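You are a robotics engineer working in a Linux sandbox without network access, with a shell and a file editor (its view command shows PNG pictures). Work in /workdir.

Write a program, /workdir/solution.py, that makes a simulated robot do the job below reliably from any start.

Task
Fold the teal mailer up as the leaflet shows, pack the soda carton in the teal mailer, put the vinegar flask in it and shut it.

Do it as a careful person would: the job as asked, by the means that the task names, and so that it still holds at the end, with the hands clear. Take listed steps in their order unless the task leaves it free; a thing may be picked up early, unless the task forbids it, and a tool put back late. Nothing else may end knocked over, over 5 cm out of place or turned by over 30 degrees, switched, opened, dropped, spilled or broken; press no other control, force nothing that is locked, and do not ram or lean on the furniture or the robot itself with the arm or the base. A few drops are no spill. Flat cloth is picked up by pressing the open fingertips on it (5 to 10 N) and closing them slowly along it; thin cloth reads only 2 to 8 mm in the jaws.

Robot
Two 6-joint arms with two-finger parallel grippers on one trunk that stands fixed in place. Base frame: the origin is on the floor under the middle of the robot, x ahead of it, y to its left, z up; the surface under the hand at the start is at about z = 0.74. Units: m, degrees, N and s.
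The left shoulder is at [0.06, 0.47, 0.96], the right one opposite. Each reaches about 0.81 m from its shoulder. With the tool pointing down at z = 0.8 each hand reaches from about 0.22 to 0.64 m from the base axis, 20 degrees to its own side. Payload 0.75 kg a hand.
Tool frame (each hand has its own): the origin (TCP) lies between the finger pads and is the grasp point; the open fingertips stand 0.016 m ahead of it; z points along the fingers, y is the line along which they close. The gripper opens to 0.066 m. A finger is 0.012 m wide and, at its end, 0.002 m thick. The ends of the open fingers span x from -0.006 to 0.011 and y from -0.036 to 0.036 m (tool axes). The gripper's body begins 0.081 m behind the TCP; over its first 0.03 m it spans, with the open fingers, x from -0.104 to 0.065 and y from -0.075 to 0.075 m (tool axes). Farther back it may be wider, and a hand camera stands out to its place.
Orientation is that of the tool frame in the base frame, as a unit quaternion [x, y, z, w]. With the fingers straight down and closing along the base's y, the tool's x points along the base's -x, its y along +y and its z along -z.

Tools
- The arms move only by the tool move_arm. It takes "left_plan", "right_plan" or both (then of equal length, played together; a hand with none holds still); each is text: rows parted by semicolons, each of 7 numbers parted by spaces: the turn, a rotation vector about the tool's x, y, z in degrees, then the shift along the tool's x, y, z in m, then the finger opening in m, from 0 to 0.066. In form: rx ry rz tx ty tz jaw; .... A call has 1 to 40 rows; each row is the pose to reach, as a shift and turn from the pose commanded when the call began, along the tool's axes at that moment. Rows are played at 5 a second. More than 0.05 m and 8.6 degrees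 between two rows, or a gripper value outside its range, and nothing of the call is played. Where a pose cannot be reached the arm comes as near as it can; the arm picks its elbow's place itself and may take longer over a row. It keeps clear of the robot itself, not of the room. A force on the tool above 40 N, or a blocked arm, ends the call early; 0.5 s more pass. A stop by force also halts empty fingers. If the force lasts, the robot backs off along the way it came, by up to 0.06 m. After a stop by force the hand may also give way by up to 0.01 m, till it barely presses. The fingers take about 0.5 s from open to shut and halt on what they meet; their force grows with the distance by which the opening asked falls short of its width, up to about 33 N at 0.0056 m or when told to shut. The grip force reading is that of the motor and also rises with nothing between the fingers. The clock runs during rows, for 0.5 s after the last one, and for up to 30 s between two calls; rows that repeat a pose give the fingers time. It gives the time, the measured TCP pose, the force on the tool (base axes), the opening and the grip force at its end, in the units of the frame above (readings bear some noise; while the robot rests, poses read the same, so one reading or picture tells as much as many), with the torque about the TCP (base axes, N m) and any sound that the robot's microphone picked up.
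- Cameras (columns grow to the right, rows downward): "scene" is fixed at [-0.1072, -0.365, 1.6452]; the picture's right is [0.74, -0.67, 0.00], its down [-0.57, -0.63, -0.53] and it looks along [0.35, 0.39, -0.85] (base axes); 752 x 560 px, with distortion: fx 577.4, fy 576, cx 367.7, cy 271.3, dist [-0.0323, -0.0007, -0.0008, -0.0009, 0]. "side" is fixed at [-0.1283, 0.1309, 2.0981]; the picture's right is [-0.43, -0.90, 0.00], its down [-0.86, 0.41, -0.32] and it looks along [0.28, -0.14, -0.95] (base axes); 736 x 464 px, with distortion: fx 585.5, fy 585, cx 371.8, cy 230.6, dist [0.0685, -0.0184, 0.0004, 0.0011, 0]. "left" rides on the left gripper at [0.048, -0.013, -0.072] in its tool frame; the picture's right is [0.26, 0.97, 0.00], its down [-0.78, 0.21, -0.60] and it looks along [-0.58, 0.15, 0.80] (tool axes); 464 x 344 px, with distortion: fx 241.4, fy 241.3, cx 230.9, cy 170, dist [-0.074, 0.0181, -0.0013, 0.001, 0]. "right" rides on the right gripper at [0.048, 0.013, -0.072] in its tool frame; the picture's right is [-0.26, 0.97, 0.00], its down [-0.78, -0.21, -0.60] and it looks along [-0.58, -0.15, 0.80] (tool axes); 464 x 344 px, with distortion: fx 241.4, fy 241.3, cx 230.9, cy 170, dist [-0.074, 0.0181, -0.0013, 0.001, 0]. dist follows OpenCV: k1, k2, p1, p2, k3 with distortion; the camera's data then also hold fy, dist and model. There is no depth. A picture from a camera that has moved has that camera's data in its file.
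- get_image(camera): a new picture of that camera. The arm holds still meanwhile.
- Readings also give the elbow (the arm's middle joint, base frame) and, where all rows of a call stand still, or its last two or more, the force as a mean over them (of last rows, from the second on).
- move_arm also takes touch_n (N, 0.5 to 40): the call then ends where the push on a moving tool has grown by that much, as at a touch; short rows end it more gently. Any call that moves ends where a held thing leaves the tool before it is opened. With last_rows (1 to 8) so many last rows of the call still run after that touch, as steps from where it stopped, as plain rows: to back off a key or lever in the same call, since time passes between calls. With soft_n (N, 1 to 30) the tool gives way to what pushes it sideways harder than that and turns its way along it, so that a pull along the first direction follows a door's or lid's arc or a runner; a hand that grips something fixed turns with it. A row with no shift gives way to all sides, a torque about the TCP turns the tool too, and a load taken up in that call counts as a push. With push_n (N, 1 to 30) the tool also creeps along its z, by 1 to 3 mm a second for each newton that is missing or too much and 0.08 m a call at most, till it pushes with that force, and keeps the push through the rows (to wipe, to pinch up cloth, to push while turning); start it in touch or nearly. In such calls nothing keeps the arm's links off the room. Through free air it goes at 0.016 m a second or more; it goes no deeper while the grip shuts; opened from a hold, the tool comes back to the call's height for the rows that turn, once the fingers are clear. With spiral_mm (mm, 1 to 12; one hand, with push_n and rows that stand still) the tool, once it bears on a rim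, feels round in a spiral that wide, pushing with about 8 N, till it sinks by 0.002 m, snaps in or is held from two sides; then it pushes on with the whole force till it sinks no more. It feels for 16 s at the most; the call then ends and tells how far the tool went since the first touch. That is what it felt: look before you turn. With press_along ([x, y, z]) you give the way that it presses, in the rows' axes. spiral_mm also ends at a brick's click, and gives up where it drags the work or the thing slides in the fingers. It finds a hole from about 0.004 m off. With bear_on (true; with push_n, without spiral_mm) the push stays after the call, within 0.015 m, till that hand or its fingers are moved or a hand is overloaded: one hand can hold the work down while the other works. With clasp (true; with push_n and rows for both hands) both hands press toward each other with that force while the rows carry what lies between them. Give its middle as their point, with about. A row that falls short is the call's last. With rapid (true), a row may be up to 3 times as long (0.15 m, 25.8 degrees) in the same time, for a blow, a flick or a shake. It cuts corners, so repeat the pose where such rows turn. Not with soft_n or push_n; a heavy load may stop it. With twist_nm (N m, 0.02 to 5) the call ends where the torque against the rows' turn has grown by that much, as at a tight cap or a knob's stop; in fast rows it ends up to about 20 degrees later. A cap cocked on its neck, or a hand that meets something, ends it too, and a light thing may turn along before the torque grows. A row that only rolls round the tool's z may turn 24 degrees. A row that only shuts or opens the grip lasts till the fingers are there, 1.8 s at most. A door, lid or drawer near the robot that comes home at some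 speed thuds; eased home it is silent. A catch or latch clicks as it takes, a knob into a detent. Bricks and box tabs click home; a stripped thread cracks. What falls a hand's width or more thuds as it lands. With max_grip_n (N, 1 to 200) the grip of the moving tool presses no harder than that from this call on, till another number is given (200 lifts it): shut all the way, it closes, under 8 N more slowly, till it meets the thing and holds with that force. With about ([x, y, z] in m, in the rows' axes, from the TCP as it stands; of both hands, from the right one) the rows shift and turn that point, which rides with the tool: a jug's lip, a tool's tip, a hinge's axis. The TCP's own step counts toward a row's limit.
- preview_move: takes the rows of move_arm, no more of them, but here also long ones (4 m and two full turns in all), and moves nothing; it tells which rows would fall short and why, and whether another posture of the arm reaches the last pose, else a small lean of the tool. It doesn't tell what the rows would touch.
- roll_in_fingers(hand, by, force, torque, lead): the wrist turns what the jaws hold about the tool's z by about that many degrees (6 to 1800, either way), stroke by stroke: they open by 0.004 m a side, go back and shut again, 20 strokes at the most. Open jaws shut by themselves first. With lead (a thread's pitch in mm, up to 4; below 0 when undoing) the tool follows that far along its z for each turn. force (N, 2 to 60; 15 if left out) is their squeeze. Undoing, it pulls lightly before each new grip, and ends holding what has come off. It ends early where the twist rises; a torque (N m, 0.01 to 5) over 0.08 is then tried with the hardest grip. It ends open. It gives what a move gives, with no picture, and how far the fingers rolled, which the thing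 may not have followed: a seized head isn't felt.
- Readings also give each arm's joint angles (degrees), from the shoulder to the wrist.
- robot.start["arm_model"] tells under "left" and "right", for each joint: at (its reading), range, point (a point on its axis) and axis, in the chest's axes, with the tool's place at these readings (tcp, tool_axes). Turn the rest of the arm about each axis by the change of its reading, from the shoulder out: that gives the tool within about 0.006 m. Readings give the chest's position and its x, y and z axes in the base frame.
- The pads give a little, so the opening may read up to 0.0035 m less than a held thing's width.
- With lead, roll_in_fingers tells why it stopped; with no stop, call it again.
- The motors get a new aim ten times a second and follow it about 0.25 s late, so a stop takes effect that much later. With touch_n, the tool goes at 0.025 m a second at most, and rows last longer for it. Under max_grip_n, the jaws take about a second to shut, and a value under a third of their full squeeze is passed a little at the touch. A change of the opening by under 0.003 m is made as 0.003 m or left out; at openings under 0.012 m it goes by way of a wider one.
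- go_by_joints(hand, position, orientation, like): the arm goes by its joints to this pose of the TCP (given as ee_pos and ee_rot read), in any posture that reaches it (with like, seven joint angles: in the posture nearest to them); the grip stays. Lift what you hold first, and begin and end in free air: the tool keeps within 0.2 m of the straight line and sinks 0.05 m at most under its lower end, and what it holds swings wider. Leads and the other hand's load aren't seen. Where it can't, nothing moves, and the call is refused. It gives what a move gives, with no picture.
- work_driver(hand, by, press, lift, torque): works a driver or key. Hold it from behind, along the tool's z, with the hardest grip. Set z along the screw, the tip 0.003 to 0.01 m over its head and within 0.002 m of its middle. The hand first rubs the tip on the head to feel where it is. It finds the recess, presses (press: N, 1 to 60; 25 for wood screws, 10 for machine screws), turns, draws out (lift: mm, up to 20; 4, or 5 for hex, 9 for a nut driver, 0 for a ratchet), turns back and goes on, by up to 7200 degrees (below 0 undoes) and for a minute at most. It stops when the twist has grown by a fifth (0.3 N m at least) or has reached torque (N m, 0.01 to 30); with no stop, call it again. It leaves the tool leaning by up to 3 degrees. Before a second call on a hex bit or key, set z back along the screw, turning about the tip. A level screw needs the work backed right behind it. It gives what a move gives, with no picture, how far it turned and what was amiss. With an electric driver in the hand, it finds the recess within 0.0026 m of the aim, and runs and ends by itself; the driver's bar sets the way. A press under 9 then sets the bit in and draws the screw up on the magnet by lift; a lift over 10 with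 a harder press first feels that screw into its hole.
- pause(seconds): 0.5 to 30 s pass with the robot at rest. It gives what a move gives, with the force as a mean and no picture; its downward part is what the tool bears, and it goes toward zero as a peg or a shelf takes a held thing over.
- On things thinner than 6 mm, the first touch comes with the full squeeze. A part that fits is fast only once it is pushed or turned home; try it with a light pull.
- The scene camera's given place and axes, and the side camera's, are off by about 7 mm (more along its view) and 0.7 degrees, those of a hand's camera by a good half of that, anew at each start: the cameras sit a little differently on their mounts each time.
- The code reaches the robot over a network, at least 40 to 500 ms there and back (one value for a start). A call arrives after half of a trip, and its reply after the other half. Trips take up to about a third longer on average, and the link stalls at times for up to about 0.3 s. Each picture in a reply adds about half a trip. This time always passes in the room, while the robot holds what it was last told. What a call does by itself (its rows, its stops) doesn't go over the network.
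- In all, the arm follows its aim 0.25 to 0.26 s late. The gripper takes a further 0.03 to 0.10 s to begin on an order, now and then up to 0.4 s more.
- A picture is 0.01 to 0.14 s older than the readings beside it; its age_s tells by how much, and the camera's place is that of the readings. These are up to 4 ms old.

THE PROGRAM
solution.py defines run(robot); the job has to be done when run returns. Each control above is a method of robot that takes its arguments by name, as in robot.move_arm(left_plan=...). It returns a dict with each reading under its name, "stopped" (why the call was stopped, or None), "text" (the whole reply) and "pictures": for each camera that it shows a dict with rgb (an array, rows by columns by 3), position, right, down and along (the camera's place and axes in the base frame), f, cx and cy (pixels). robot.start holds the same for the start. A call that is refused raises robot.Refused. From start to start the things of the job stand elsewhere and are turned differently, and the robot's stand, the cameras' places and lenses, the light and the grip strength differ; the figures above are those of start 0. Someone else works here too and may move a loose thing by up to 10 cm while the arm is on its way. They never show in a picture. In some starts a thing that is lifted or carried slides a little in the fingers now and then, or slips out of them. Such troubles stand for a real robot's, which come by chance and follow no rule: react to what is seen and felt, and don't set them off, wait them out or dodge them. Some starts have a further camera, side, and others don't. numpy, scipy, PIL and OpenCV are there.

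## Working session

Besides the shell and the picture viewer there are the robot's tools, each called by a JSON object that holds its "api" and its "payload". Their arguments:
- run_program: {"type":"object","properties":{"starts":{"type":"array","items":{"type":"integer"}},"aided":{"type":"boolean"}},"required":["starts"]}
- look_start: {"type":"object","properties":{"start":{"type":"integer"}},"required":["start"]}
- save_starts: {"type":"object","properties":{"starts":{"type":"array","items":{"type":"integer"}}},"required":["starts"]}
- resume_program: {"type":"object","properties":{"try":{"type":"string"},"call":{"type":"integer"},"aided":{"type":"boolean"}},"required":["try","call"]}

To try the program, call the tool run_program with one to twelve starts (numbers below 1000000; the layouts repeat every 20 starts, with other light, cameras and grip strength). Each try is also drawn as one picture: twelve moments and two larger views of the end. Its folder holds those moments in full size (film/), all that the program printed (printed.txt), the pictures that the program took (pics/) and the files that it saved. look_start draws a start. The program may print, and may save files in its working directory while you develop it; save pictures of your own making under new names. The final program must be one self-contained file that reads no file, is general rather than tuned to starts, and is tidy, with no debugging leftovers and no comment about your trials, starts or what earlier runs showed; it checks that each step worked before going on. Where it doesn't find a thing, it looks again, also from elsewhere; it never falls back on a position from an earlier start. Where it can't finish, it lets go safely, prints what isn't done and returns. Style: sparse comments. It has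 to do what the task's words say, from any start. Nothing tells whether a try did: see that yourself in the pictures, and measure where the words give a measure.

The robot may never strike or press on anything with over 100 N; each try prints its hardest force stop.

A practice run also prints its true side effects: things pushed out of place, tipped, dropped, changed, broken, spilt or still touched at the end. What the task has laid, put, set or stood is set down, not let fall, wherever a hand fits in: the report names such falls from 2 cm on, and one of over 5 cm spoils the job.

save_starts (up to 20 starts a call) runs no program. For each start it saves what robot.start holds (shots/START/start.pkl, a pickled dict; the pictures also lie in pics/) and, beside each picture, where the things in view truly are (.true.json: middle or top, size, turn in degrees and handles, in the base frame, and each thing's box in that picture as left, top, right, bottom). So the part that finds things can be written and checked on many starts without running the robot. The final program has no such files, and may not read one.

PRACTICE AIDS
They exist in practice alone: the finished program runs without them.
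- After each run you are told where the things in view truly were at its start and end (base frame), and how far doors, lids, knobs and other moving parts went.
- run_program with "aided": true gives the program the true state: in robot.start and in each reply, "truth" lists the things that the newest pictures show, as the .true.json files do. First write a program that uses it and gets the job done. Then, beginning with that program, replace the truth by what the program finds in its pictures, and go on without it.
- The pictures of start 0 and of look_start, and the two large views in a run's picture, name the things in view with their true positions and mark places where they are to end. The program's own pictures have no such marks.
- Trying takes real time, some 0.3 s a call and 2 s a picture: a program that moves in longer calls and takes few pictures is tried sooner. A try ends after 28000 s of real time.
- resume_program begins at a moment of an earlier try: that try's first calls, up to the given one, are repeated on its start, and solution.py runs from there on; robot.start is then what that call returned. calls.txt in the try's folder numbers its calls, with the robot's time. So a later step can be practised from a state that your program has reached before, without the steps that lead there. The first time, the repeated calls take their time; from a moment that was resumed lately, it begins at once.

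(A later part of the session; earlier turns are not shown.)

```bash
cd /workdir; cat dev/motion.py dev/model.py
```

```text
import math
import re
from contextlib import suppress
from copy import copy
from functools import partial

import cv2
import numpy as np
from scipy.ndimage import map_coordinates
from scipy.spatial.transform import Rotation

X, Y, Z = np.eye(3)
SIDES = {'left': 1, 'right': -1}
OPEN = 0.066
TIP = np.array([0.0025, 0.0, 0.016])
LINKS = np.array([[0, 0, 0], [0, 0, 0], [0.0596, 0, 0.3], [0, 0, 0.2], [0, 0, 0.1], [0, 0, 0.1998]])
LIMITS = np.radians([[-175, 175], [-104, 70], [13, 178], [-175, 175], [-105, 126], [-175, 175]])
STIFFNESS = np.array([72.0, 230.0, 220.0, 55.0, 110.0, 10.0])
FRICTION = np.radians([0.25, 0.22, 0.20, 0.08, 0.08, 0.28])
FRICTION_PER_LOAD = np.radians([0.0, 0.068, 0.07, 0.0, 0.0, 0.0])
SAG_PER_LOAD = np.radians([0.0, 0.15, 0.14, 1.3, 0.5, 0.0])


def unit(v):
    v = np.asarray(v, float)
    return v / np.linalg.norm(v)


def mm(*values):
    return np.array(values, float) / 1000


def polar(radius, degrees):
    return radius * math.cos(math.radians(degrees)), radius * math.sin(math.radians(degrees))


def rotvec(v):
    return cv2.Rodrigues(np.asarray(v, float))[0]


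def turn(axis, degrees):
    return rotvec(unit(axis) * math.radians(degrees))


def vector_of(R):
    return Rotation.from_matrix(R).as_rotvec()


def frame(z, y):
    """Tool axes with the fingers along z, closing as nearly as may be along y."""
    z = unit(z)
    y = unit(y - z * np.dot(y, z))
    return np.column_stack([np.cross(y, z), y, z])


def upright(facing, lean=(0, 0)):
    """Tool axes with the fingers down and the camera at that bearing, then with the wrist leant toward x and y."""
    return rotvec(np.radians([-lean[1], lean[0], 0.0])) @ turn(Z, facing) @ np.diag([1.0, -1.0, -1.0])


def forward(side, q):
    """TCP, tool axes, joint points and joint axes at the joint angles q."""
    R, p = np.eye(3), np.array([0.06, 0.47 * side, 0.96])
    points, axes = [], []
    for link, axis, angle in zip(LINKS, (-side * Z, Y, Y, -side * Z, Y, -side * Z), q):
        p = p + R @ link
        points.append(p)
        axes.append(R @ axis)
        R = R @ rotvec(axis * angle)
    return p, R, np.array(points), np.array(axes)


def inverse(side, p, R):
    """Joint angles for a tool pose, or None if it is too far away."""
    w = p - LINKS[5, 2] * R[:, 2] - [0.06, 0.47 * side, 0.96]
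    upper, fore, crook = math.hypot(0.0596, 0.3), 0.3, math.atan2(0.0596, 0.3)
    cosine = (w @ w - upper ** 2 - fore ** 2) / (2 * upper * fore)
    if abs(cosine) > 1:
        return None
    bend, yaw = math.acos(cosine), math.atan2(w[1], w[0])
    shoulder = (math.atan2(math.hypot(w[0], w[1]), w[2]) - crook
                - math.atan2(fore * math.sin(bend), upper + fore * cosine))
    M = (rotvec(Z * yaw) @ rotvec(Y * (shoulder + bend + crook))).T @ R
    return np.array([-side * yaw, shoulder, bend + crook, -side * math.atan2(M[1, 2], M[0, 2]),
                     math.acos(np.clip(M[2, 2], -1, 1)), -side * math.atan2(M[2, 1], -M[2, 0])])


def torques(side, q, point, force):
    _, _, points, axes = forward(side, q)
    return np.einsum('ij,ij->i', axes, np.cross(point - points, force))


def own_weight(side, q):
    p, R, points, _ = forward(side, q)
    masses = (0.81, points[2], 2), (0.56, points[4], 3), (0.84, p + R @ mm(-15, 0, -90), 6)
    return sum(torques(side, q, at, -9.81 * mass * Z) * (np.arange(6) < joints) for mass, at, joints in masses)


def camera_pose(picture):
    axes = np.column_stack([picture['right'], picture['down'], picture['along']])
    return np.array(picture['position']), Rotation.from_matrix(axes).as_matrix()


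class Failed(Exception):
    pass


class Aim:
    """Where a hand is meant to be: the point midway between its fingertips, its axes, opening and push."""

    def __init__(self, p, R, jaw=0.0, force=(0, 0, 0)):
        self.p, self.R, self.jaw, self.force = np.array(p, float), R, jaw, np.array(force, float)

    def but(self, **changes):
        return Aim(**{**vars(self), **changes})

    def shifted(self, by):
        return self.but(p=self.p + by, force=(0, 0, 0))

    def toward(self, other, part):
        mix = lambda a, b: a + (b - a) * part
        R = self.R @ rotvec(vector_of(self.R.T @ other.R) * part)
        return Aim(mix(self.p, other.p), R, mix(self.jaw, other.jaw), mix(self.force, other.force))


class Arm:
    """One arm, with its joints' zero errors, sag and friction allowed for."""

    def __init__(self, name, reading):
        self.name, self.side = name, SIDES[name]
        self.zero, self.mount, self.trim, self.drag = np.zeros((4, 6))
        self.read(reading)
        R, (p, axes) = Rotation.from_quat(reading[name + '_ee_rot']).as_matrix(), camera_pose(reading['pictures'][name])
        self.camera = R.T @ (p - reading[name + '_ee_pos']), R.T @ axes
        self.wanted, self.sense = self.q, np.zeros(6)
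        self.aim = Aim(*self.tip(), self.width)
        self.halt()

    def read(self, reading):
        self.q = np.radians(np.delete(reading[self.name + '_joint angles'], 2))
        self.width = reading[self.name + '_gripper_width']

    def halt(self):
        self.commanded = self.q - SAG_PER_LOAD * own_weight(self.side, self.q)

    def learn(self):
        """At rest in free air, what the joints fall short by corrects the allowance for sag and friction."""
        short = 0.3 * np.clip(self.wanted - self.q, -0.01, 0.01)
        self.trim = np.clip(self.trim + short, -0.02, 0.02)
        self.drag = np.clip(self.drag + 0.5 * short * self.sense, -FRICTION, 0.006)

    def tip(self):
        p, R = forward(self.side, self.q + self.zero)[:2]
        return p + R @ TIP, R

    def joints_for(self, aim):
        q = inverse(self.side, aim.p - aim.R @ TIP, aim.R)
        return None if q is None else q - self.zero

    def swing(self, start, end):
        """Aims from start to end with every joint turning evenly, so that the wrist never winds up."""
        a, b = self.joints_for(start), self.joints_for(end)
        if a is None or b is None:
            raise Failed(f'the {self.name} hand cannot reach {end.p.round(3)}')
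        way = []
        for part in np.linspace(0, 1, 2 + int(np.abs(b - a).max() / 0.35))[1:]:
            p, R = forward(self.side, a + (b - a) * part + self.zero)[:2]
            way.append(start.toward(end, part).but(R=R))
        return way

    def over(self, aim, height):
        """A way to the aim that crosses at the given height."""
        up, across = (a.shifted(Z * max(0.0, height - a.p[2])) for a in (self.aim, aim))
        return [up, *self.swing(up, across), aim]

    def rows(self, aims):
        p0, R0 = forward(self.side, self.commanded)[:2]
        rows = []
        for aim in aims:
            q = self.joints_for(aim)
            if q is None:
                raise Failed(f'the {self.name} hand cannot reach {aim.p.round(3)}')
            self.sense = np.clip(self.sense + (q - self.wanted) / math.radians(0.15), -1, 1)
            weight, push = own_weight(self.side, q), torques(self.side, q, aim.p, aim.force)
            friction = FRICTION + self.drag + FRICTION_PER_LOAD * np.abs(weight - push)
            self.wanted, self.aim = q, aim
            self.commanded = q + self.trim - SAG_PER_LOAD * weight + friction * self.sense + push / STIFFNESS
            if np.any(self.commanded < LIMITS[:, 0] + 0.01) or np.any(self.commanded > LIMITS[:, 1] - 0.01):
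                raise Failed(f'the {self.name} hand cannot reach {aim.p.round(3)}')
            p, R = forward(self.side, self.commanded)[:2]
            row = [*np.degrees(vector_of(R0.T @ R)), *(R0.T @ (p - p0)), min(max(aim.jaw, 0.0), OPEN)]
            rows.append(' '.join(f'{value:.5f}' for value in row))
        return '; '.join(rows)


class Rig:
    def __init__(self, robot):
        self.robot = robot
        self.arms = {name: Arm(name, robot.start) for name in SIDES}
        self.left, self.right = self.arms['left'], self.arms['right']
        self.left.other, self.right.other = self.right, self.left
        self.reply, self.clicks = robot.start, 0

    def take(self, reply):
        self.reply = reply
        self.clicks += str(reply.get('heard')).count('click')
        for arm in self.arms.values():
            arm.read(reply)

    def wait(self, seconds):
        self.take(self.robot.pause(seconds=seconds))

    def picture(self, arm):
        reply = self.robot.get_image(camera=arm.name)
        self.clicks += str(reply.get('heard')).count('click')
        return reply['pictures'][arm.name]

    def move(self, ways, speed=0.15, spin=28.0, yielding=False, **options):
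        """Plays each arm's list of aims; both arms reach their n-th aims together."""
        ways = {arm: [arm.aim] + list(way) for arm, way in ways.items()}
        legs = max(len(way) for way in ways.values())
        plans = {arm: [] for arm in ways}
        for k in range(1, legs):
            ends = {arm: (way[min(k - 1, len(way) - 1)], way[min(k, len(way) - 1)]) for arm, way in ways.items()}
            count = max(1, *(math.ceil(5 * max(np.linalg.norm(b.p - a.p) / speed,
                                               math.degrees(np.linalg.norm(vector_of(a.R.T @ b.R))) / spin,
                                               np.linalg.norm(b.force - a.force) / 15.0) - 1e-6)
                             for a, b in ends.values()))
            for arm, (a, b) in ends.items():
                plans[arm] += [a.toward(b, (i + 1) / count) for i in range(count)]
        while any(plans.values()):
            after = {arm: copy(arm) for arm in plans}
            rows = {arm.name + '_plan': after[arm].rows(plan[:40]) for arm, plan in plans.items()}
            try:
                reply = self.robot.move_arm(**rows, **options)
            except self.robot.Refused as refusal:
                raise Failed(f'a move was refused: {refusal}') from refusal
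            for arm, moved in after.items():
                arm.aim, arm.wanted, arm.commanded, arm.sense = moved.aim, moved.wanted, moved.commanded, moved.sense
            self.take(reply)
            why, done = reply['stopped'] or next((key for key in reply if 'out of reach' in key), None), 40
            if why:
                for arm in self.arms.values():
                    arm.halt()
                if not (yielding and 'left the tool' in why):
                    for arm in self.arms.values():
                        arm.aim = Aim(*arm.tip(), arm.aim.jaw)
                    raise Failed(f'a move ended early: {why}')
                count = len(next(iter(plans.values())))
                done = min(int(re.search(r'row (\d+)|$', why).group(1) or 40), count - 1)
                plans = {arm: plans.get(arm, [arm.aim] * count) for arm in self.arms.values()}
            plans = {arm: plan[done:] for arm, plan in plans.items()}


def mirrored(half):
    return half + [(x, -y) for x, y in half[::-1]]


def blank():
    """The mailer's panels in mm, as it lies flat: parent, a point of the crease, its axis and the outline."""
    panels = {
        'base': (None, (56.5, 0), Y, mirrored([(-56.5, 93), (56.5, 93)])),
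        'front': ('base', (-56.5, 0), Y, mirrored([(-115, 91.5), (-56.5, 91.5)])),
        'back': ('base', (56.5, 0), -Y, mirrored([(56.5, 91.5), (115, 91.5)])),
        'lid': ('back', (115, 0), -Y, mirrored([(115, 84), (225.5, 84)])),
        'tuck': ('lid', (225.5, 0), -Y, mirrored([(225.5, 78), (260, 78), (273, 72), (278.5, 60)])),
    }
    sides = {
        'front ear': ('front', 90, [(-60, 90), (-113, 90), (-111, 118), (-98, 142.5), (-64, 142.5), (-60, 138.5)]),
        'back ear': ('back', 90, [(60, 90), (60, 138.5), (64, 142.5), (98, 142.5), (111, 118), (113, 90)]),
        'wing': ('lid', 82, [(117.5, 82), (121.5, 96), (130, 108), (146, 121.5), (165, 132.5), (200.5, 132.5), (218.5, 82)]),
        'outer': ('base', 93, [(-57.5, 93), (-57.5, 152), (57.5, 152), (57.5, 93)]),
        'top': ('outer', 152, [(-54, 152), (-54, 159), (54, 159), (54, 152)]),
        'inner': ('top', 159, [(-54, 159), (-50, 216), (50, 216), (54, 159)]),
    }
    for side in (1, -1):
        for name, (parent, y, outline) in sides.items():
            panels[name, side] = ((parent, side) if parent in sides else parent, (0, side * y), side * X,
                                  [(x, side * y) for x, y in outline[::side]])
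    return {name: (parent, mm(*point, 0), axis, np.array([mm(x, y, 0) for x, y in outline]))
            for name, (parent, point, axis, outline) in panels.items()}


CARD = 0.003
PANELS = blank()
WALL = 'outer', 'top', 'inner'


def latched_angles(side):
    angles = {'outer': 90, 'top': 84, 'inner': 96, 'front ear': 90, 'back ear': 90}
    return {'front': 90, 'back': 89, **{(name, side): angle for name, angle in angles.items()}}


class Mailer:
    """Where the mailer lies and how far each crease is folded, in degrees."""

    def __init__(self, p, yaw=0.0):
        self.p, self.yaw = np.array(p, float), yaw
        self.angles = dict.fromkeys(PANELS, 0.0)

    @property
    def R(self):
        return turn(Z, self.yaw)

    def at(self, x, y, z):
        """A place given in mm from the middle of the base's underside."""
        return self.p + self.R @ mm(x, y, z)

    def frames(self):
        frames = {}
        for name, (parent, point, axis, _) in PANELS.items():
            R, p = frames[parent] if parent else (self.R, self.p + Z * CARD / 2)
            fold = turn(axis, self.angles[name])
            frames[name] = R @ fold, p + R @ (point - fold @ point)
        return frames

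    def aim(self, place, facing, lean=(0, 0), jaw=0.0, force=(0, 0, 0)):
        """A hand pose in the mailer's axes: the camera's side faces that bearing, the wrist leans by so many degrees."""
        return Aim(self.at(*place), self.R @ upright(facing, lean), jaw / 1000, self.R @ np.array(force, float))

    def folded(self, angles):
        other = Mailer(self.p, self.yaw)
        other.angles = {**self.angles, **angles}
        return other

    def carried(self, aim, panel, other):
        """The aim of a hand that holds the panel, once the mailer has become the other."""
        (R0, p0), (R1, p1) = self.frames()[panel], other.frames()[panel]
        return aim.but(p=p1 + R1 @ R0.T @ (aim.p - p0), R=R1 @ R0.T @ aim.R)


def corners(x, y, z):
    return np.array([(a, b, c) for a in x for b in y for c in z]) / 1000


class Item:
    """A thing to pack, as solids of one colour each; the first colour is the one that gives it away."""

    def __init__(self, name, width, least_likeness, parts):
        self.name, self.width, self.least_likeness, self.parts = name, width, least_likeness, parts
        self.p, self.yaw, self.reversed = None, 0.0, False

    def held_by(self, arm):
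        return arm.aim.jaw == 0 and arm.width * 1000 > self.width - 5

    def outline(self):
        return np.vstack(self.solids(self.p, self.yaw))

    def solids(self, p, yaw):
        return [p + part @ turn(Z, yaw).T for part in self.parts.values()]


def carton():
    return Item('soda carton', 55, 1.15, {'yellow': corners((-45, 45), (-27.5, 27.5), (0, 30))})


def flask():
    body = np.vstack([corners((-48, 30), (-20, 20), (3, 21)), corners((-45, 27), (-23, 23), (3, 21))])
    return Item('vinegar flask', 46, 0.85, {'green': corners((32, 48), (-8, 8), (6, 18)), 'white': body})
```

```bash
cd /workdir; cat dev/vision.py
```

```text
def slabs():
    """Each panel as bounding planes (normal, offset, whether teal), and points along its edges with their direction."""
    planes, rims = np.zeros((len(PANELS), 10, 5)), []
    for k, (name, (_, _, _, outline)) in enumerate(PANELS.items()):
        creases = [(point, axis) for other, (parent, point, axis, _) in PANELS.items() if name in (other, parent)]
        planes[k], planes[k, 1] = (*Z, CARD / 2, 1), (*-Z, CARD / 2, 1)
        for i, (a, b) in enumerate(zip(outline, np.roll(outline, -1, 0))):
            along, length = unit(b - a), np.linalg.norm(b - a)
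            out = np.cross(along, Z) * np.sign(np.cross(along, Z) @ (a - outline.mean(0)))
            creased = any(np.abs(np.cross([a - point, b - point], axis)).max() < CARD for point, axis in creases)
            planes[k, i + 2] = *out, out @ a, creased
            rims += [(k, *(a + along * s + Z * z), *along)
                     for s in np.arange(0.003, length - 0.002, 0.004) for z in (-CARD / 2, CARD / 2)]
    rims = np.array(rims)
    return planes, rims[:, 0].astype(int), rims[:, 1:4], rims[:, 4:]


PLANES, RIM_PANEL, RIM_POINT, RIM_ALONG = slabs()


def hand_parts(arm):
    """The corners of the fingers, their rail and the cameras, where the hand now is."""
    p, R = arm.tip()
    finger = np.vstack([corners((-4, 5), (0, 2), (0,)), corners((-18, 23), (0, 24), (-68, -90))]) + Y * arm.width / 2
    body = corners((-36, 20), (-75, 75), (-91, -121)), corners((-113, 63), (-30, 30), (-80, -216))
    return [p + part @ R.T for part in (finger, finger * (1, -1, 1), *body)]


def stacked(box):
    return (np.array(part) for part in zip(*box.frames().values()))


def rim_points(box):
    R, p = stacked(box)
    return np.einsum('nij,nj->ni', R[RIM_PANEL], RIM_POINT) + p[RIM_PANEL]


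class View:
    """A picture from a hand's camera, freed of distortion."""

    def __init__(self, arm, picture):
        self.arm = arm
        self.K = np.array([[picture['f'], 0, picture['cx']], [0, picture.get('fy', picture['f']), picture['cy']], [0, 0, 1]])
        straight = cv2.undistort(np.float32(picture['rgb']), self.K, np.array(picture.get('dist', np.zeros(5))))
        self.channels = red, green, blue = cv2.split(cv2.GaussianBlur(straight, (0, 0), 0.6))
        self.tint, light = green + blue - 2 * red, red + green + blue + 20
        self.teal = self.tint / light
        self.colours = {'yellow': ramp((np.minimum(red, green) - blue) / light, 0.08, 0.15),
                        'green': ramp((green - np.maximum(red, blue)) / light, 0.045, 0.09),
                        'white': ramp(self.teal, -0.11, 0.01) * ramp(self.teal, 0.22, 0.15) * ramp(light, 150, 260)}
        self.hidden = np.zeros(red.shape, np.uint8)
        p, axes = camera_pose(picture)
        R = axes @ arm.camera[1].T
        self.q = inverse(arm.side, p - R @ arm.camera[0], R)
        self.place()

    def place(self):
        arm = self.arm
        p, R = forward(arm.side, self.q + arm.zero)[:2]
        self.p, self.R = p + R @ (arm.camera[0] + arm.mount[:3]), R @ rotvec(arm.mount[3:]) @ arm.camera[1]

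    def pixels(self, points):
        seen = (points - self.p) @ self.R
        return (seen[..., :2] / np.maximum(seen[..., 2:], 0.005)) * self.K.diagonal()[:2] + self.K[:2, 2]

    def cover(self, solids, shrink=1):
        """The pixels that convex solids, given by their corners, take up."""
        mask = np.zeros(self.hidden[::shrink, ::shrink].shape, np.uint8)
        for solid in solids:
            cv2.fillConvexPoly(mask, cv2.convexHull(np.int32(np.rint(self.pixels(solid) / shrink))), 1)
        return mask

    def hide(self, solids, margin):
        self.hidden = cv2.dilate(self.cover(solids), cv2.getStructuringElement(cv2.MORPH_ELLIPSE, (2 * margin + 1,) * 2))
        self.evidence = cv2.blur(np.clip((self.teal - 0.19) / 0.05, -1, 1) * (1 - self.hidden), (3, 3))[::2, ::2]

    def cast(self, box, points):
        """How far beyond each point its sight line meets the mailer, and whether on a teal face."""
        R, p = stacked(box)
        normals = np.einsum('kij,knj->kni', R, PLANES[..., :3])
        room = PLANES[..., 3] + np.einsum('kni,ki->kn', normals, p - self.p)
        distance = np.linalg.norm(points - self.p, axis=1)
        rays = (points - self.p) / distance[:, None]
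        nearest, teal = np.full(len(points), np.inf), np.zeros(len(points), bool)
        for k in range(len(PLANES)):
            slope = normals[k] @ rays.T + 1e-12
            reach = room[k, :, None] / slope
            entries = np.where(slope < 0, reach, 0)
            entry = entries.max(0)
            hit = (entry < np.where(slope > 0, reach, np.inf).min(0)) & (entry < nearest)
            nearest[hit], teal[hit] = entry[hit], PLANES[k, entries[:, hit].argmax(0), 4]
        return nearest - distance, teal

    def borders(self, box, which=None):
        """The rim points at which teal should end in this picture, their pixels, and the way out of the teal."""
        which = np.arange(len(RIM_PANEL)) if which is None else which
        points = rim_points(box)[which]
        free = sample(self.hidden, self.pixels(points), 1) == 0
        which, points = which[free], points[free]
        along = np.einsum('nij,nj->ni', next(stacked(box))[RIM_PANEL[which]], RIM_ALONG[which])
        across = np.cross(along, points - self.p)
        across *= 0.0012 / np.linalg.norm(across, axis=1, keepdims=True)
        beyond, teal = (part.reshape(5, -1) for part in self.cast(box, np.vstack([points + k * across for k in (-2, -0.1, 0.1, 1, -1)])))
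        forth = teal[0] & teal[1] & ~teal[2] & ~teal[3]
        back = teal[2] & teal[3] & ~teal[1] & ~teal[4]
        keep = (forth | back) & (beyond[1:3].min(0) > -0.002)
        at = self.pixels(points[keep])
        out = (self.pixels(points[keep] + along[keep] * 0.001) - at)[:, ::-1] * (1, -1)
        outward = self.pixels((points + np.where(forth, 1, -1)[:, None] * across)[keep]) - at
        out *= (np.sign((out * outward).sum(1)) / np.linalg.norm(out, axis=1))[:, None]
        return which[keep], at, out

    def match(self, box, span):
        """For the borders, where teal does end within so many pixels."""
        which, at, out = self.borders(box)
        steps = np.arange(-span - 1.25, span + 1.3, 0.25)
        line = at[:, None] + steps[:, None] * out[:, None]
        teal, tint, hidden = sample(self.teal, line), sample(self.tint, line), sample(self.hidden, line, 1)
        valid = (teal[:, :-10] > 0.17) & (teal[:, :-10] - teal[:, 10:] > 0.07) & (hidden[:, 10:] == 0)
        drop = (tint[:, 2:-8] - tint[:, 8:-2]) * valid * (1 - 0.5 * (steps[5:-5] / (span + 3)) ** 2)
        found = drop.max(1) > 0
        return which[found], line[np.arange(len(at)), drop.argmax(1) + 5][found], out[found]

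    def misses(self, points, match):
        which, at, out = match
        return ((self.pixels(points[which]) - at) * out).sum(1)


def ramp(values, low, high):
    return np.clip((values - low) / (high - low), 0, 1)


def sample(image, pixels, outside=0):
    return map_coordinates(image, [pixels[..., 1], pixels[..., 0]], order=1, cval=outside)


def settle(residuals, x, sigma, scale, rounds=3):
    """Robust Gauss-Newton steps on x, which is held near zero by its spreads."""
    for _ in range(rounds):
        r = residuals(x)
        J = np.column_stack([(residuals(x + step) - r) * 100 for step in np.diag(sigma / 100)])
        weight = 0.3 / (scale ** 2 + r ** 2)
        H = J.T @ (J * weight[:, None]) + np.eye(len(x))
        x = x - sigma * np.linalg.solve(H, J.T @ (weight * r) + x / sigma)
    residuals(x)
    return x


def climb(score, x, steps, rounds=3):
    """The best x nearby, by ever smaller steps along each of its axes."""
    x, best = np.array(x, float), score(x)
    for k in range(rounds):
        moves, better = np.vstack([np.diag(steps), -np.diag(steps)]) / 2 ** k, True
        while better:
            better = False
            for move in moves:
                while (value := score(x + move)) > best:
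                    x, best, better = x + move, value, True
    return x


def overlap(views, box):
    """How much more teal than anything else the mailer would cover in these pictures."""
    faces = [PANELS[name][3] @ R.T + p for name, (R, p) in box.frames().items()]
    return sum(float((view.evidence * view.cover(faces, 2)).sum()) for view in views)


def varied(box, x, names=()):
    other = box.folded({name: box.angles[name] + change for name, change in zip(names, x[3:])})
    other.p[:2] += x[:2]
    other.yaw += x[2]
    return other


def search(views, box, reach=0.13):
    """The mailer, folded as it is, where it best covers the teal in the pictures."""
    score = lambda x: overlap(views, varied(box, x))
    shifts = np.arange(-reach, reach + 0.001, 0.026)
    places = sorted(((x, y, yaw) for x in shifts for y in shifts for yaw in (-25, 0, 25)), key=score)
    return varied(box, max((climb(score, x, (0.012, 0.012, 6)) for x in places[-5:]), key=score))


def refine(views, box, doubts, spans=(12, 7, 4, 2.5)):
    """The mailer with its place and its doubtful creases fitted to the edges in the pictures."""
    names = list(doubts)
    x, sigma = np.zeros(3 + len(names)), np.array([0.02, 0.02, 10, *doubts.values()])
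    for span in spans:
        matches = [view.match(varied(box, x, names), span) for view in views]

        def residuals(x):
            points = rim_points(varied(box, x, names))
            return np.concatenate([view.misses(points, match) for view, match in zip(views, matches)])

        x = settle(residuals, x, sigma, span / 4)
    return varied(box, x, names)


def agreement(views, box, panels=PANELS):
    """How many border points of these panels should show, and the share of them that do."""
    mine, points = np.array([name in panels for name in PANELS])[RIM_PANEL], rim_points(box)
    due = sum(mine[view.borders(box)[0]].sum() for view in views)
    matches = [view.match(box, 3) for view in views]
    shown = sum((mine[match[0]] & (np.abs(view.misses(points, match)) < 2)).sum() for view, match in zip(views, matches))
    return due, shown / max(due, 1)


def merit(views, box):
    due, share = agreement(views, box)
    return due * (share - 0.5) + overlap(views, box) / 20


def track(views, box, doubts, unsure):
    """The mailer as the pictures show it. Each group of unsure creases is tried in several states."""
    doubts = {**doubts, **{name: 15.0 for states in unsure for name in states[0]}}
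    best = lambda guesses: max((refine(views, guess, doubts) for guess in guesses), key=lambda fit: merit(views, fit))
    fit = best([box, varied(box, climb(lambda x: overlap(views, varied(box, x)), np.zeros(3), (0.008, 0.008, 4)))])
    for lost in (False, True):
        if lost and agreement(views, fit)[1] > 0.75:
            break
        if lost:
            fit = best([fit, search(views, box)])
        for states in unsure:
            fit = best([fit, *map(fit.folded, states)])
    return fit


def flat_match(view, box):
    """The edges of the flat blank in a picture whose camera's place is only roughly known."""
    box = varied(box, climb(lambda x: overlap([view], varied(box, x)), np.zeros(3), (0.016, 0.016, 4)))
    points, p, R, x = rim_points(box), view.p, view.R, np.zeros(6)
    for span in (20, 14, 9, 6, 4):
        match = view.match(box, span)

        def residuals(x):
            view.p, view.R = box.p + rotvec(x[3:]) @ (p - box.p) + x[:3], rotvec(x[3:]) @ R
            return view.misses(points, match)

        x = settle(residuals, x, np.repeat([0.015, 0.06], 3), span / 4)
    return view.match(box, 3)


def calibrate(views, box):
    """Fits the joints' zero errors, the cameras' mounts and the flat blank's place to pictures of it."""
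    arms = list(dict.fromkeys(view.arm for view in views))
    sigma = np.concatenate([[0.05, 0.05, 10, 0.01], *[np.repeat([0.03, 0.004, 0.007], [6, 3, 3])] * len(arms)])
    x, matches = np.zeros(len(sigma)), [flat_match(view, box) for view in views]

    def placed(x):
        for arm, errors in zip(arms, x[4:].reshape(-1, 2, 6)):
            arm.zero, arm.mount = errors
        for view in views:
            view.place()
        return Mailer(box.p + x[[0, 1, 3]], box.yaw + x[2])

    def residuals(x):
        points = rim_points(placed(x))
        return np.concatenate([view.misses(points, match) for view, match in zip(views, matches)])

    for scale, span in ((20, None), (3, 8), (1.5, 3), (0.8, None)):
        x = settle(residuals, x, sigma, scale)
        matches = [view.match(placed(x), span) for view in views] if span else matches
    return placed(x)


def likeness(view, item, x):
    """How well the item's colours and outline show, from 0 to 2, if it lies at x: its place and its yaw."""
    scores = []
    for colour, solid in zip(item.parts, item.solids(x[:3], x[3])):
        hull = cv2.convexHull(np.float32(view.pixels(solid)))[:, 0]
        hull = np.vstack([hull, hull[0]])
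        run = np.r_[0, np.cumsum(np.linalg.norm(np.diff(hull, axis=0), axis=1))]
        count = int(np.linalg.norm(solid - solid[0], axis=1).max() * 1000)
        rim = np.column_stack([np.interp(np.arange(count) * run[-1] / count, run, axis) for axis in hull.T])
        out = (np.roll(rim, -1, 0) - np.roll(rim, 1, 0))[:, ::-1] * (1, -1)
        out /= np.linalg.norm(out, axis=1, keepdims=True) + 1e-9
        rings = np.array([rim - 1.3 * out, rim + 1.3 * out, rim - 3 * out, rim + 3 * out, (rim + rim.mean(0)) / 2])
        step = np.diff(np.log([sample(channel, rings[:2]) + 10 for channel in view.channels]), axis=1)[:, 0]
        edge = np.tanh(3 * np.abs(step.mean(0)) + 12 * step.std(0))
        inside, outside, core = sample(view.colours[colour], rings[2:])
        seen = sample(view.hidden, rings, 1).max(0) == 0
        scores.append(np.where(seen, edge + (inside + core) / 2 - outside, 0.5))
    return np.concatenate(scores).mean()


def find(view, item, floor):
    """The item's likeliest place and yaw on the floor's level, starting from the patches of its first colour."""
    colour, part = next(iter(item.parts.items()))
    score, middle, guesses = partial(likeness, view, item), part.mean(0), []
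    patches = np.uint8(view.colours[colour] > 0.6) & (1 - view.hidden)
    _, _, stats, centres = cv2.connectedComponentsWithStats(cv2.morphologyEx(patches, cv2.MORPH_OPEN, np.ones((3, 3))))
    for k in 1 + np.argsort(-stats[1:, 4])[:4]:
        ray = view.R @ np.linalg.solve(view.K, [*centres[k], 1])
        if ray[2] < -0.25:
            spot = view.p + ray * (floor + middle[2] - view.p[2]) / ray[2]
            guesses += [np.r_[spot - turn(Z, yaw) @ middle, yaw] for yaw in range(0, 360, 8)]
    if not guesses:
        return 0, None
    for _ in range(3):
        x = max((climb(score, x, (0.004, 0.004, 0, 4), 4) for x in sorted(guesses, key=score)[-5:]), key=score)
        guesses = [x + np.r_[turn(Z, x[3]) @ mm(along, across, 0), yaw]
                   for along in range(-27, 28, 3) for across in range(-12, 13, 3) for yaw in (-3, 0, 3)]
    return score(x), x
```

```bash
cd /workdir; cat dev/steps.py
```

```text
def require(condition, trouble):
    if not condition:
        raise Failed(trouble)


class Folder:
    """The hand movements that fold the mailer. Places are in mm, given for the left hand and mirrored for the right."""

    def __init__(self, rig, box):
        self.rig, self.box = rig, box

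    def aim(self, arm, place, facing, lean=(0, 0), jaw=0.0, force=(0, 0, 0)):
        mirror = np.array([1, arm.side, 1])
        return self.box.aim(mirror * place, arm.side * facing, mirror[:2] * lean, jaw, mirror * force)

    def go(self, arm, *aims, **options):
        self.rig.move({arm: aims}, **options)

    def reach(self, arm, aim, height=80):
        self.go(arm, *arm.over(aim, self.box.at(0, 0, height)[2]))
        arm.learn()

    def grip(self, arm, width, force=200):
        self.go(arm, arm.aim.but(jaw=0), max_grip_n=force)
        require(-2.4 < arm.width * 1000 - width < 4, f'the {arm.name} hand missed its hold')

    def take(self, arm, grip, width=3, back=45, height=80):
        self.reach(arm, grip.shifted(-grip.R[:, 2] * back / 1000), height)
        self.go(arm, grip, speed=0.06)
        self.grip(arm, width)

    def bear(self, arm, newtons):
        self.go(arm, arm.aim.but(force=-newtons * Z), yielding=True)

    def let_go(self, arm, jaw=0.0, back=40):
        loose = arm.aim.shifted(0)
        self.go(arm, loose, loose.but(jaw=jaw / 1000), loose.but(jaw=jaw / 1000), max_grip_n=200, yielding=True)
        self.go(arm, arm.aim.shifted(-loose.R[:, 2] * back / 1000), speed=0.08, yielding=True)
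        arm.learn()

    def pin(self, arm, x, y, lean=(0, 24), facing=180, jaw=0.0, newtons=18):
        down = self.aim(arm, (x, y, 3), facing, lean, jaw)
        self.reach(arm, down.shifted(mm(0, 0, 15)))
        self.go(arm, down, down.but(force=-newtons * Z), speed=0.03)

    def pry(self, arm):
        """Presses a pad against the back ear's edge and lifts it by friction, so that its crease takes a set."""
        def aim(degrees, push=0.0, press=0.0, gap=0.0):
            (y, z), against = polar(53, degrees), np.array([0, *polar(1, 0.7 * degrees)])
            pad = self.aim(arm, (78, 90 + y + gap, z), 180, (0, 8), 45, -push * against - press * Z)
            return pad.but(p=pad.p + pad.R[:, 1] * np.sign(pad.R[2, 1]) * pad.jaw / 2)

        first = max(0.0, self.box.angles['back ear', arm.side] - 3)
        press = 2 if first < 2 else 0
        self.reach(arm, aim(first, gap=9).shifted(mm(0, 0, 15)))
        self.go(arm, aim(first, gap=9), aim(first, 0, press, gap=9), aim(first, 0, press), *[aim(first, 8.5, press)] * 2, speed=0.03)
        self.go(arm, *(aim(degrees, 7) for degrees in np.linspace(first + 10, 65, 5)), speed=0.035)
        self.box.angles['back ear', arm.side] = 31
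        self.go(arm, aim(65), aim(65, gap=12).shifted(mm(0, 0, 20)), speed=0.06)

    def back_ear(self, arm):
        def aim(degrees, radius):
            y, z = polar(radius, degrees)
            return self.aim(arm, (82, 90 + y, 1.5 + z), 180, (0, 30))

        self.reach(arm, aim(30, 78))
        self.box.angles['back ear', arm.side] = 170
        self.go(arm, aim(3, 62), *(aim(degrees, 38) for degrees in np.linspace(6, 166, 9)), speed=0.06)
        self.box.angles['back ear', arm.side] = 88
        self.go(arm, aim(135, 40), aim(100, 42), aim(60, 50), aim(55, 80), speed=0.08)

    def crank(self, holds, angles, place=None):
        """Brings the mailer to these crease angles, and squarely to the place, by the panels that the hands hold."""
        box, ways = self.box, {arm: [] for arm in holds}
        start = box.folded({})
        for part in np.linspace(0, 1, 2 + int(max(abs(angles[key] - start.angles[key]) for key in angles) / 12))[1:]:
            box.angles.update({key: start.angles[key] * (1 - part) + angles[key] * part for key in angles})
            if place is not None:
                box.p[:2], box.yaw = start.p[:2] + (place - start.p[:2]) * part, start.yaw * (1 - part)
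            for arm, panel in holds.items():
                ways[arm].append(start.carried(arm.aim, panel, box))
        self.rig.move(ways, speed=0.06, yielding=True)
        require(all(arm.width > 0.0006 for arm in holds), 'the mailer slipped from the fingers')

    def take_back(self, arm):
        ear = 'back ear', arm.side
        square = self.box.folded({ear: 90, 'back': 0})
        self.take(arm, square.carried(self.aim(arm, (82, 90, 24), 180, (18, 0), 30), ear, self.box))

    def take_front(self, arm):
        standing = self.box.folded({'base': 0, 'front': 90})
        tilt = self.box.angles['base'] - 8
        held = self.box.folded({'base': tilt, 'back': self.box.angles['back'] - 8, 'front': 69 - tilt})
        grip = standing.carried(self.aim(arm, (-56.5, 45, 31.5), 90, jaw=66), 'front', held)
        self.reach(arm, grip.shifted(mm(-32, 0, 45)), 130)
        self.go(arm, grip, speed=0.06)
        self.box.angles.update(held.angles)
        self.go(arm, grip.but(jaw=0.03), grip.but(jaw=0.015), grip.but(jaw=0), grip.but(jaw=0), yielding=True)
        require(arm.width > 0.0006, f'the {arm.name} hand missed the front wall')

    def front_wall(self, arm):
        def aim(degrees, radius, push=0.0):
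            x, z = polar(1, degrees)
            return self.aim(arm, (-56.5 - radius * x, 64, 1.5 + radius * z), 15, (-4, 13), 0, (push * z, 0, push * x))

        self.reach(arm, aim(45, 85))
        self.go(arm, aim(25, 60), aim(45, 47), aim(70, 44), aim(95, 44, 3), speed=0.05)
        self.box.angles['front'] = 145
        self.go(arm, aim(120, 45, 5), aim(138, 46, 9), speed=0.05)
        self.rig.wait(8)
        self.box.angles.update({'front': 87, ('front ear', 1): -10, ('front ear', -1): -10})
        self.go(arm, aim(110, 50), aim(60, 55), aim(60, 80), speed=0.08)

    def front_ear(self, arm):
        """One finger stays outside the wall while the other sweeps the ear round, till both squeeze it flat."""
        def aim(degrees, jaw, z=30):
            x, y = np.array([-61, 64]) + polar(jaw / 2, degrees)
            return self.aim(arm, (x, y, z), 90 + degrees, (-degrees / 25, 22), jaw)

        self.reach(arm, aim(95, 66).shifted(self.box.R @ mm(-25, 0, 0)))
        self.go(arm, aim(90, 66), aim(70, 64), aim(50, 55), speed=0.05, yielding=True)
        self.go(arm, aim(30, 46), aim(12, 36), aim(0, 28), speed=0.05, yielding=True)
        self.box.angles['front ear', arm.side] = 168
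        self.go(arm, aim(0, 18), aim(0, 9), aim(0, 9), speed=0.05, yielding=True)
        self.box.angles['front ear', arm.side] = 90
        self.go(arm, aim(0, 28), aim(25, 46), aim(45, 62), aim(45, 62, 75), speed=0.06, yielding=True)

    def hold_front(self, arm, y=0, lean=0):
        standing = self.box.folded({'front': 90})
        self.take(arm, standing.carried(self.aim(arm, (-56.5, y, 39), 90, (0, lean), 30), 'front', self.box))

    def heel_over(self, arm):
        """With the far side flap pinned, tips the mailer onto it and back, which leaves that flap raised."""
        level, crease = arm.aim, self.box.at(0, -93 * arm.side, 1.5)

        def aim(degrees):
            R = turn(self.box.R[:, 0], arm.side * degrees)
            return level.but(p=crease + R @ (level.p - crease), R=R @ level.R)

        self.box.angles['outer', -arm.side] = 18
        self.go(arm, *map(aim, (11, 22, 33, 44, 44, 32, 20)), speed=0.06, yielding=True)
        self.let_go(arm.other, 0, 80)
        self.go(arm, aim(10), level, speed=0.06, yielding=True)

    def hold_back(self, arm):
        """Stands the back wall up by its ear and keeps the mailer pressed down by it."""
        ear, box = ('back ear', arm.side), self.box
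        held, first = box.folded({ear: 90, 'back': 87}), box.folded({ear: 80})
        self.take(arm, held.carried(self.aim(arm, (26, 90, 16), 0, (-30, 0), 40), ear, first), back=50)
        box.angles.update(first.angles)
        self.crank({arm: ear}, {ear: 90, 'back': 87})
        self.bear(arm, 12)

    def at_wall(self, arm, y, z, lean=0, jaw=0.0, facing=0, force=(0, 0, 0)):
        """A pose at the side wall, by the inner fingertip's place."""
        across, down = polar(jaw / 2, lean)
        return self.aim(arm, (-19, y + across, z - down), facing, (-6, lean), jaw, force)

    def expect(self, arm, *angles):
        self.box.angles.update({(name, arm.side): angle for name, angle in zip(WALL, angles)})

    def on_flap(self, arm, radius, degrees, lean, facing=0):
        """The inner fingertip pushes the side flap, which has turned so far about the wall's top; the outer one backs the wall."""
        (c, s), push = polar(1, degrees), 85 / radius
        y, outer = 93 - radius * s + 2 * c, np.interp(degrees, (65, 90, 112), (109, 101, 97))
        return self.at_wall(arm, y, 60.5 + radius * c + 2 * s, lean, outer - y, facing, (0, -push * c, -push * s))

    def sweep_wall(self, arm):
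        """Stands the side flap up against the ears and bends it over them, slowly, so that only its first crease gives."""
        aim, push = partial(self.at_wall, arm), partial(self.on_flap, arm)

        def arc(radius, degrees, lean, facing):
            y, z = polar(radius, degrees)
            return aim(93 + y, 1.5 + z, lean, 0, facing)

        if self.box.angles['top', arm.side] < 20:
            way = [aim(228, 12, 35, 0, 75), aim(212, 9, 38, 0, 75), arc(112, 12, 38, 72), arc(105, 26, 38, 65),
                   arc(102, 42, 35, 50), arc(100, 60, 30, 30), arc(100, 78, 22, 12), arc(98, 96, 15, 0)]
            bend = [push(26, 12, 24, 6), push(22, 40, 24, 6), push(20, 65, 22, 4)]
        else:
            way, bend = [aim(175, 76, 28, 66, 40), aim(110, 72, 28, 66, 25), aim(45, 74, 26, 62, 8)], []
        self.reach(arm, way[0], 125)
        self.expect(arm, 90, 84, 60)
        self.go(arm, *way, speed=0.05, yielding=True)
        self.go(arm, *bend, push(18, 90, 18), push(18, 112, 15), speed=0.009, yielding=True)

    def roll_wall(self, arm):
        aim = partial(self.at_wall, arm)
        self.go(arm, self.on_flap(arm, 27, 125, 12), aim(64, 35, 8, 35), aim(68, 22, 3, 30), aim(70, 12, 0, 27),
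                speed=0.03, yielding=True)
        self.rig.wait(6)
        self.expect(arm, 90, 81, 98)

    def seat(self, arm):
        """A hard pinch brings the tabs over their slots; a light one, drawn down the wall, lets them sink in."""
        aim = partial(self.at_wall, arm)
        self.go(arm, aim(76, 12, 0, 19), aim(84, 12, 0, 11), aim(89.5, 12), aim(89.5, 12), speed=0.04, yielding=True)
        for _ in range(3):
            if arm.width > 0.0098:
                self.go(arm, aim(91, 15), aim(89.5, 12), yielding=True)
        self.go(arm, arm.aim, *[aim(85.2, 12, 0, 8.6)] * 6, aim(85.2, 6, 0, 8.6, force=-16 * Z), speed=0.0015, yielding=True)
        self.let_go(arm, 24, 65)

    def hold_side(self, arm):
        self.take(arm, self.aim(arm, (-15, 89.5, 35), 0, (-8, 0), 36), 10, 40)
        self.bear(arm, 6)

    def lean_lid(self, arm):
        def aim(degrees):
            z, x = polar(75, degrees)
            return self.aim(arm, (51 + x, 50, 60 + z), 0, (-35, 0))

        self.reach(arm, aim(-20))
        self.box.angles['lid'] = -36
        self.go(arm, aim(0), aim(18), aim(36), speed=0.06)
        self.box.angles['lid'] = -9
        self.go(arm, aim(-20))

    def hold_tuck(self, arm):
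        standing = self.box.folded({'back': 90, 'lid': 0, 'tuck': 0})
        self.take(arm, standing.carried(self.aim(arm, (56.5, 45, 190), 90, (0, 27), 44), 'tuck', self.box), 3, 50, 200)

    def wing(self, arm):
        """One finger stays behind the lid while the other sweeps the wing round and flat against it."""
        standing = self.box.folded({'back': 90, 'lid': 0})

        def aim(degrees, radius, push=0.0, behind=8):
            y, x = polar(1, degrees)
            jaw = max(0.0, radius * x + behind)
            place = 56.5 - radius * x + jaw / 2, 82 + radius * y, 124
            return standing.carried(self.aim(arm, place, 270, (0, 56), jaw, (-push * y, -push * x, 0)), 'lid', self.box)

        self.reach(arm, aim(-15, 80), 120)
        self.go(arm, aim(-30, 48), aim(0, 40, 3), aim(25, 42, 3), aim(50, 42, 2.5), aim(75, 40, 2), aim(100, 37, 2), speed=0.05)
        self.box.angles['wing', arm.side] = 170
        self.go(arm, aim(125, 34, 1.5, 3), aim(150, 32, 1, 2), *[aim(168, 30, 0, 2)] * 8, speed=0.05, yielding=True)
        self.box.angles['wing', arm.side] = 96
        self.go(arm, aim(140, 34), aim(105, 34), aim(70, 42), aim(35, 70), speed=0.08, yielding=True)

    def steady(self, arm, y):
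        """Both fingertips bear on top of a side wall."""
        down = aim = self.aim(arm, (-9, y, 64), 270, (0, 45), 60)
        self.reach(arm, down.shifted(mm(0, 15 * arm.side, 15)), 100)
        for _ in range(3):
            self.go(arm, aim.shifted(mm(0, 0, 6)), aim, aim.but(force=-18 * Z), speed=0.03)
            off = (arm.tip()[0] - down.p) @ self.box.R[:, 1]
            if abs(off) < 0.0018:
                break
            aim = aim.shifted(-0.7 * off * Y)

    def reopen(self, arm):
        """Pushes a half-shut lid back by the tuck flap's edge, so far that it stays upright."""
        def aim(lid, gap=0):
            x, z = np.add(polar(110.5, 90 + lid), polar(53, 90 + lid + angles['tuck']))
            return self.aim(arm, (47 + x - gap, 25, 36 + z), 90, (-5, 25))

        angles = self.box.angles
        self.reach(arm, aim(angles['lid'], 20), 160)
        way = [aim(lid) for lid in np.linspace(angles['lid'], -42, 7)]
        angles['lid'] = -5
        self.go(arm, *way, aim(-5, 20), speed=0.06)

    def tuck_in(self, arm):
        """Astride the lid's ridge, one fingertip steers the tuck flap inside the front wall; the other presses the lid home."""
        def astride(lid, tuck, lean=0, push=0.0, radius=38, press=0.0):
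            ridge = np.add((56.5, 60), polar(110.5, 90 + lid))
            front = ridge + polar(radius, 90 + lid + tuck) + polar(1.5, lid + tuck)
            across, out = np.array(polar(1, -lean)), np.array(polar(1, lid))
            jaw = np.clip(((ridge - front) @ out + 2.5) / (across @ out), 46, 66)
            x, z = front + across * jaw / 2
            return self.aim(arm, (x, 0, z + 1.4), 90, (lean, 20), jaw, turn(Y, -lid) @ (-press, 0, -push))

        def on_lid(radius, lid, push):
            z, x = polar(radius, lid)
            return self.aim(arm, (28 - x, 0, 54 + z), 90, (-18, 20), 60, -push * Z)

        angles = self.box.angles
        first = astride(angles['lid'] + angles['back'] - 90, angles['tuck'])
        self.reach(arm, first.shifted(mm(0, 0, 25)), 225)
        angles.update(lid=65, tuck=109)
        self.go(arm, first, astride(0, 70, 0, 2), astride(10, 82, 0, 3), astride(25, 88, 0, 3.5), astride(38, 96, 0, 3.5),
                astride(47, 109, -4, 3.3), astride(54, 111, -10, 3.2), astride(60, 111, -15, 3), astride(66, 108, -18, 3),
                astride(74, 104, -18, 3, 30), *[astride(74, 104, -18, 3, 30, 4.7)] * 3, speed=0.03, yielding=True)
        angles.update(lid=91, tuck=88)
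        self.go(arm, on_lid(72, 72, 4.5), on_lid(85, 78, 4), on_lid(88, 85, 4), on_lid(88, 90, 4), on_lid(88, 91, 8),
                speed=0.03, yielding=True)
        self.rig.wait(6)
        self.let_go(arm, 60, 110)
```

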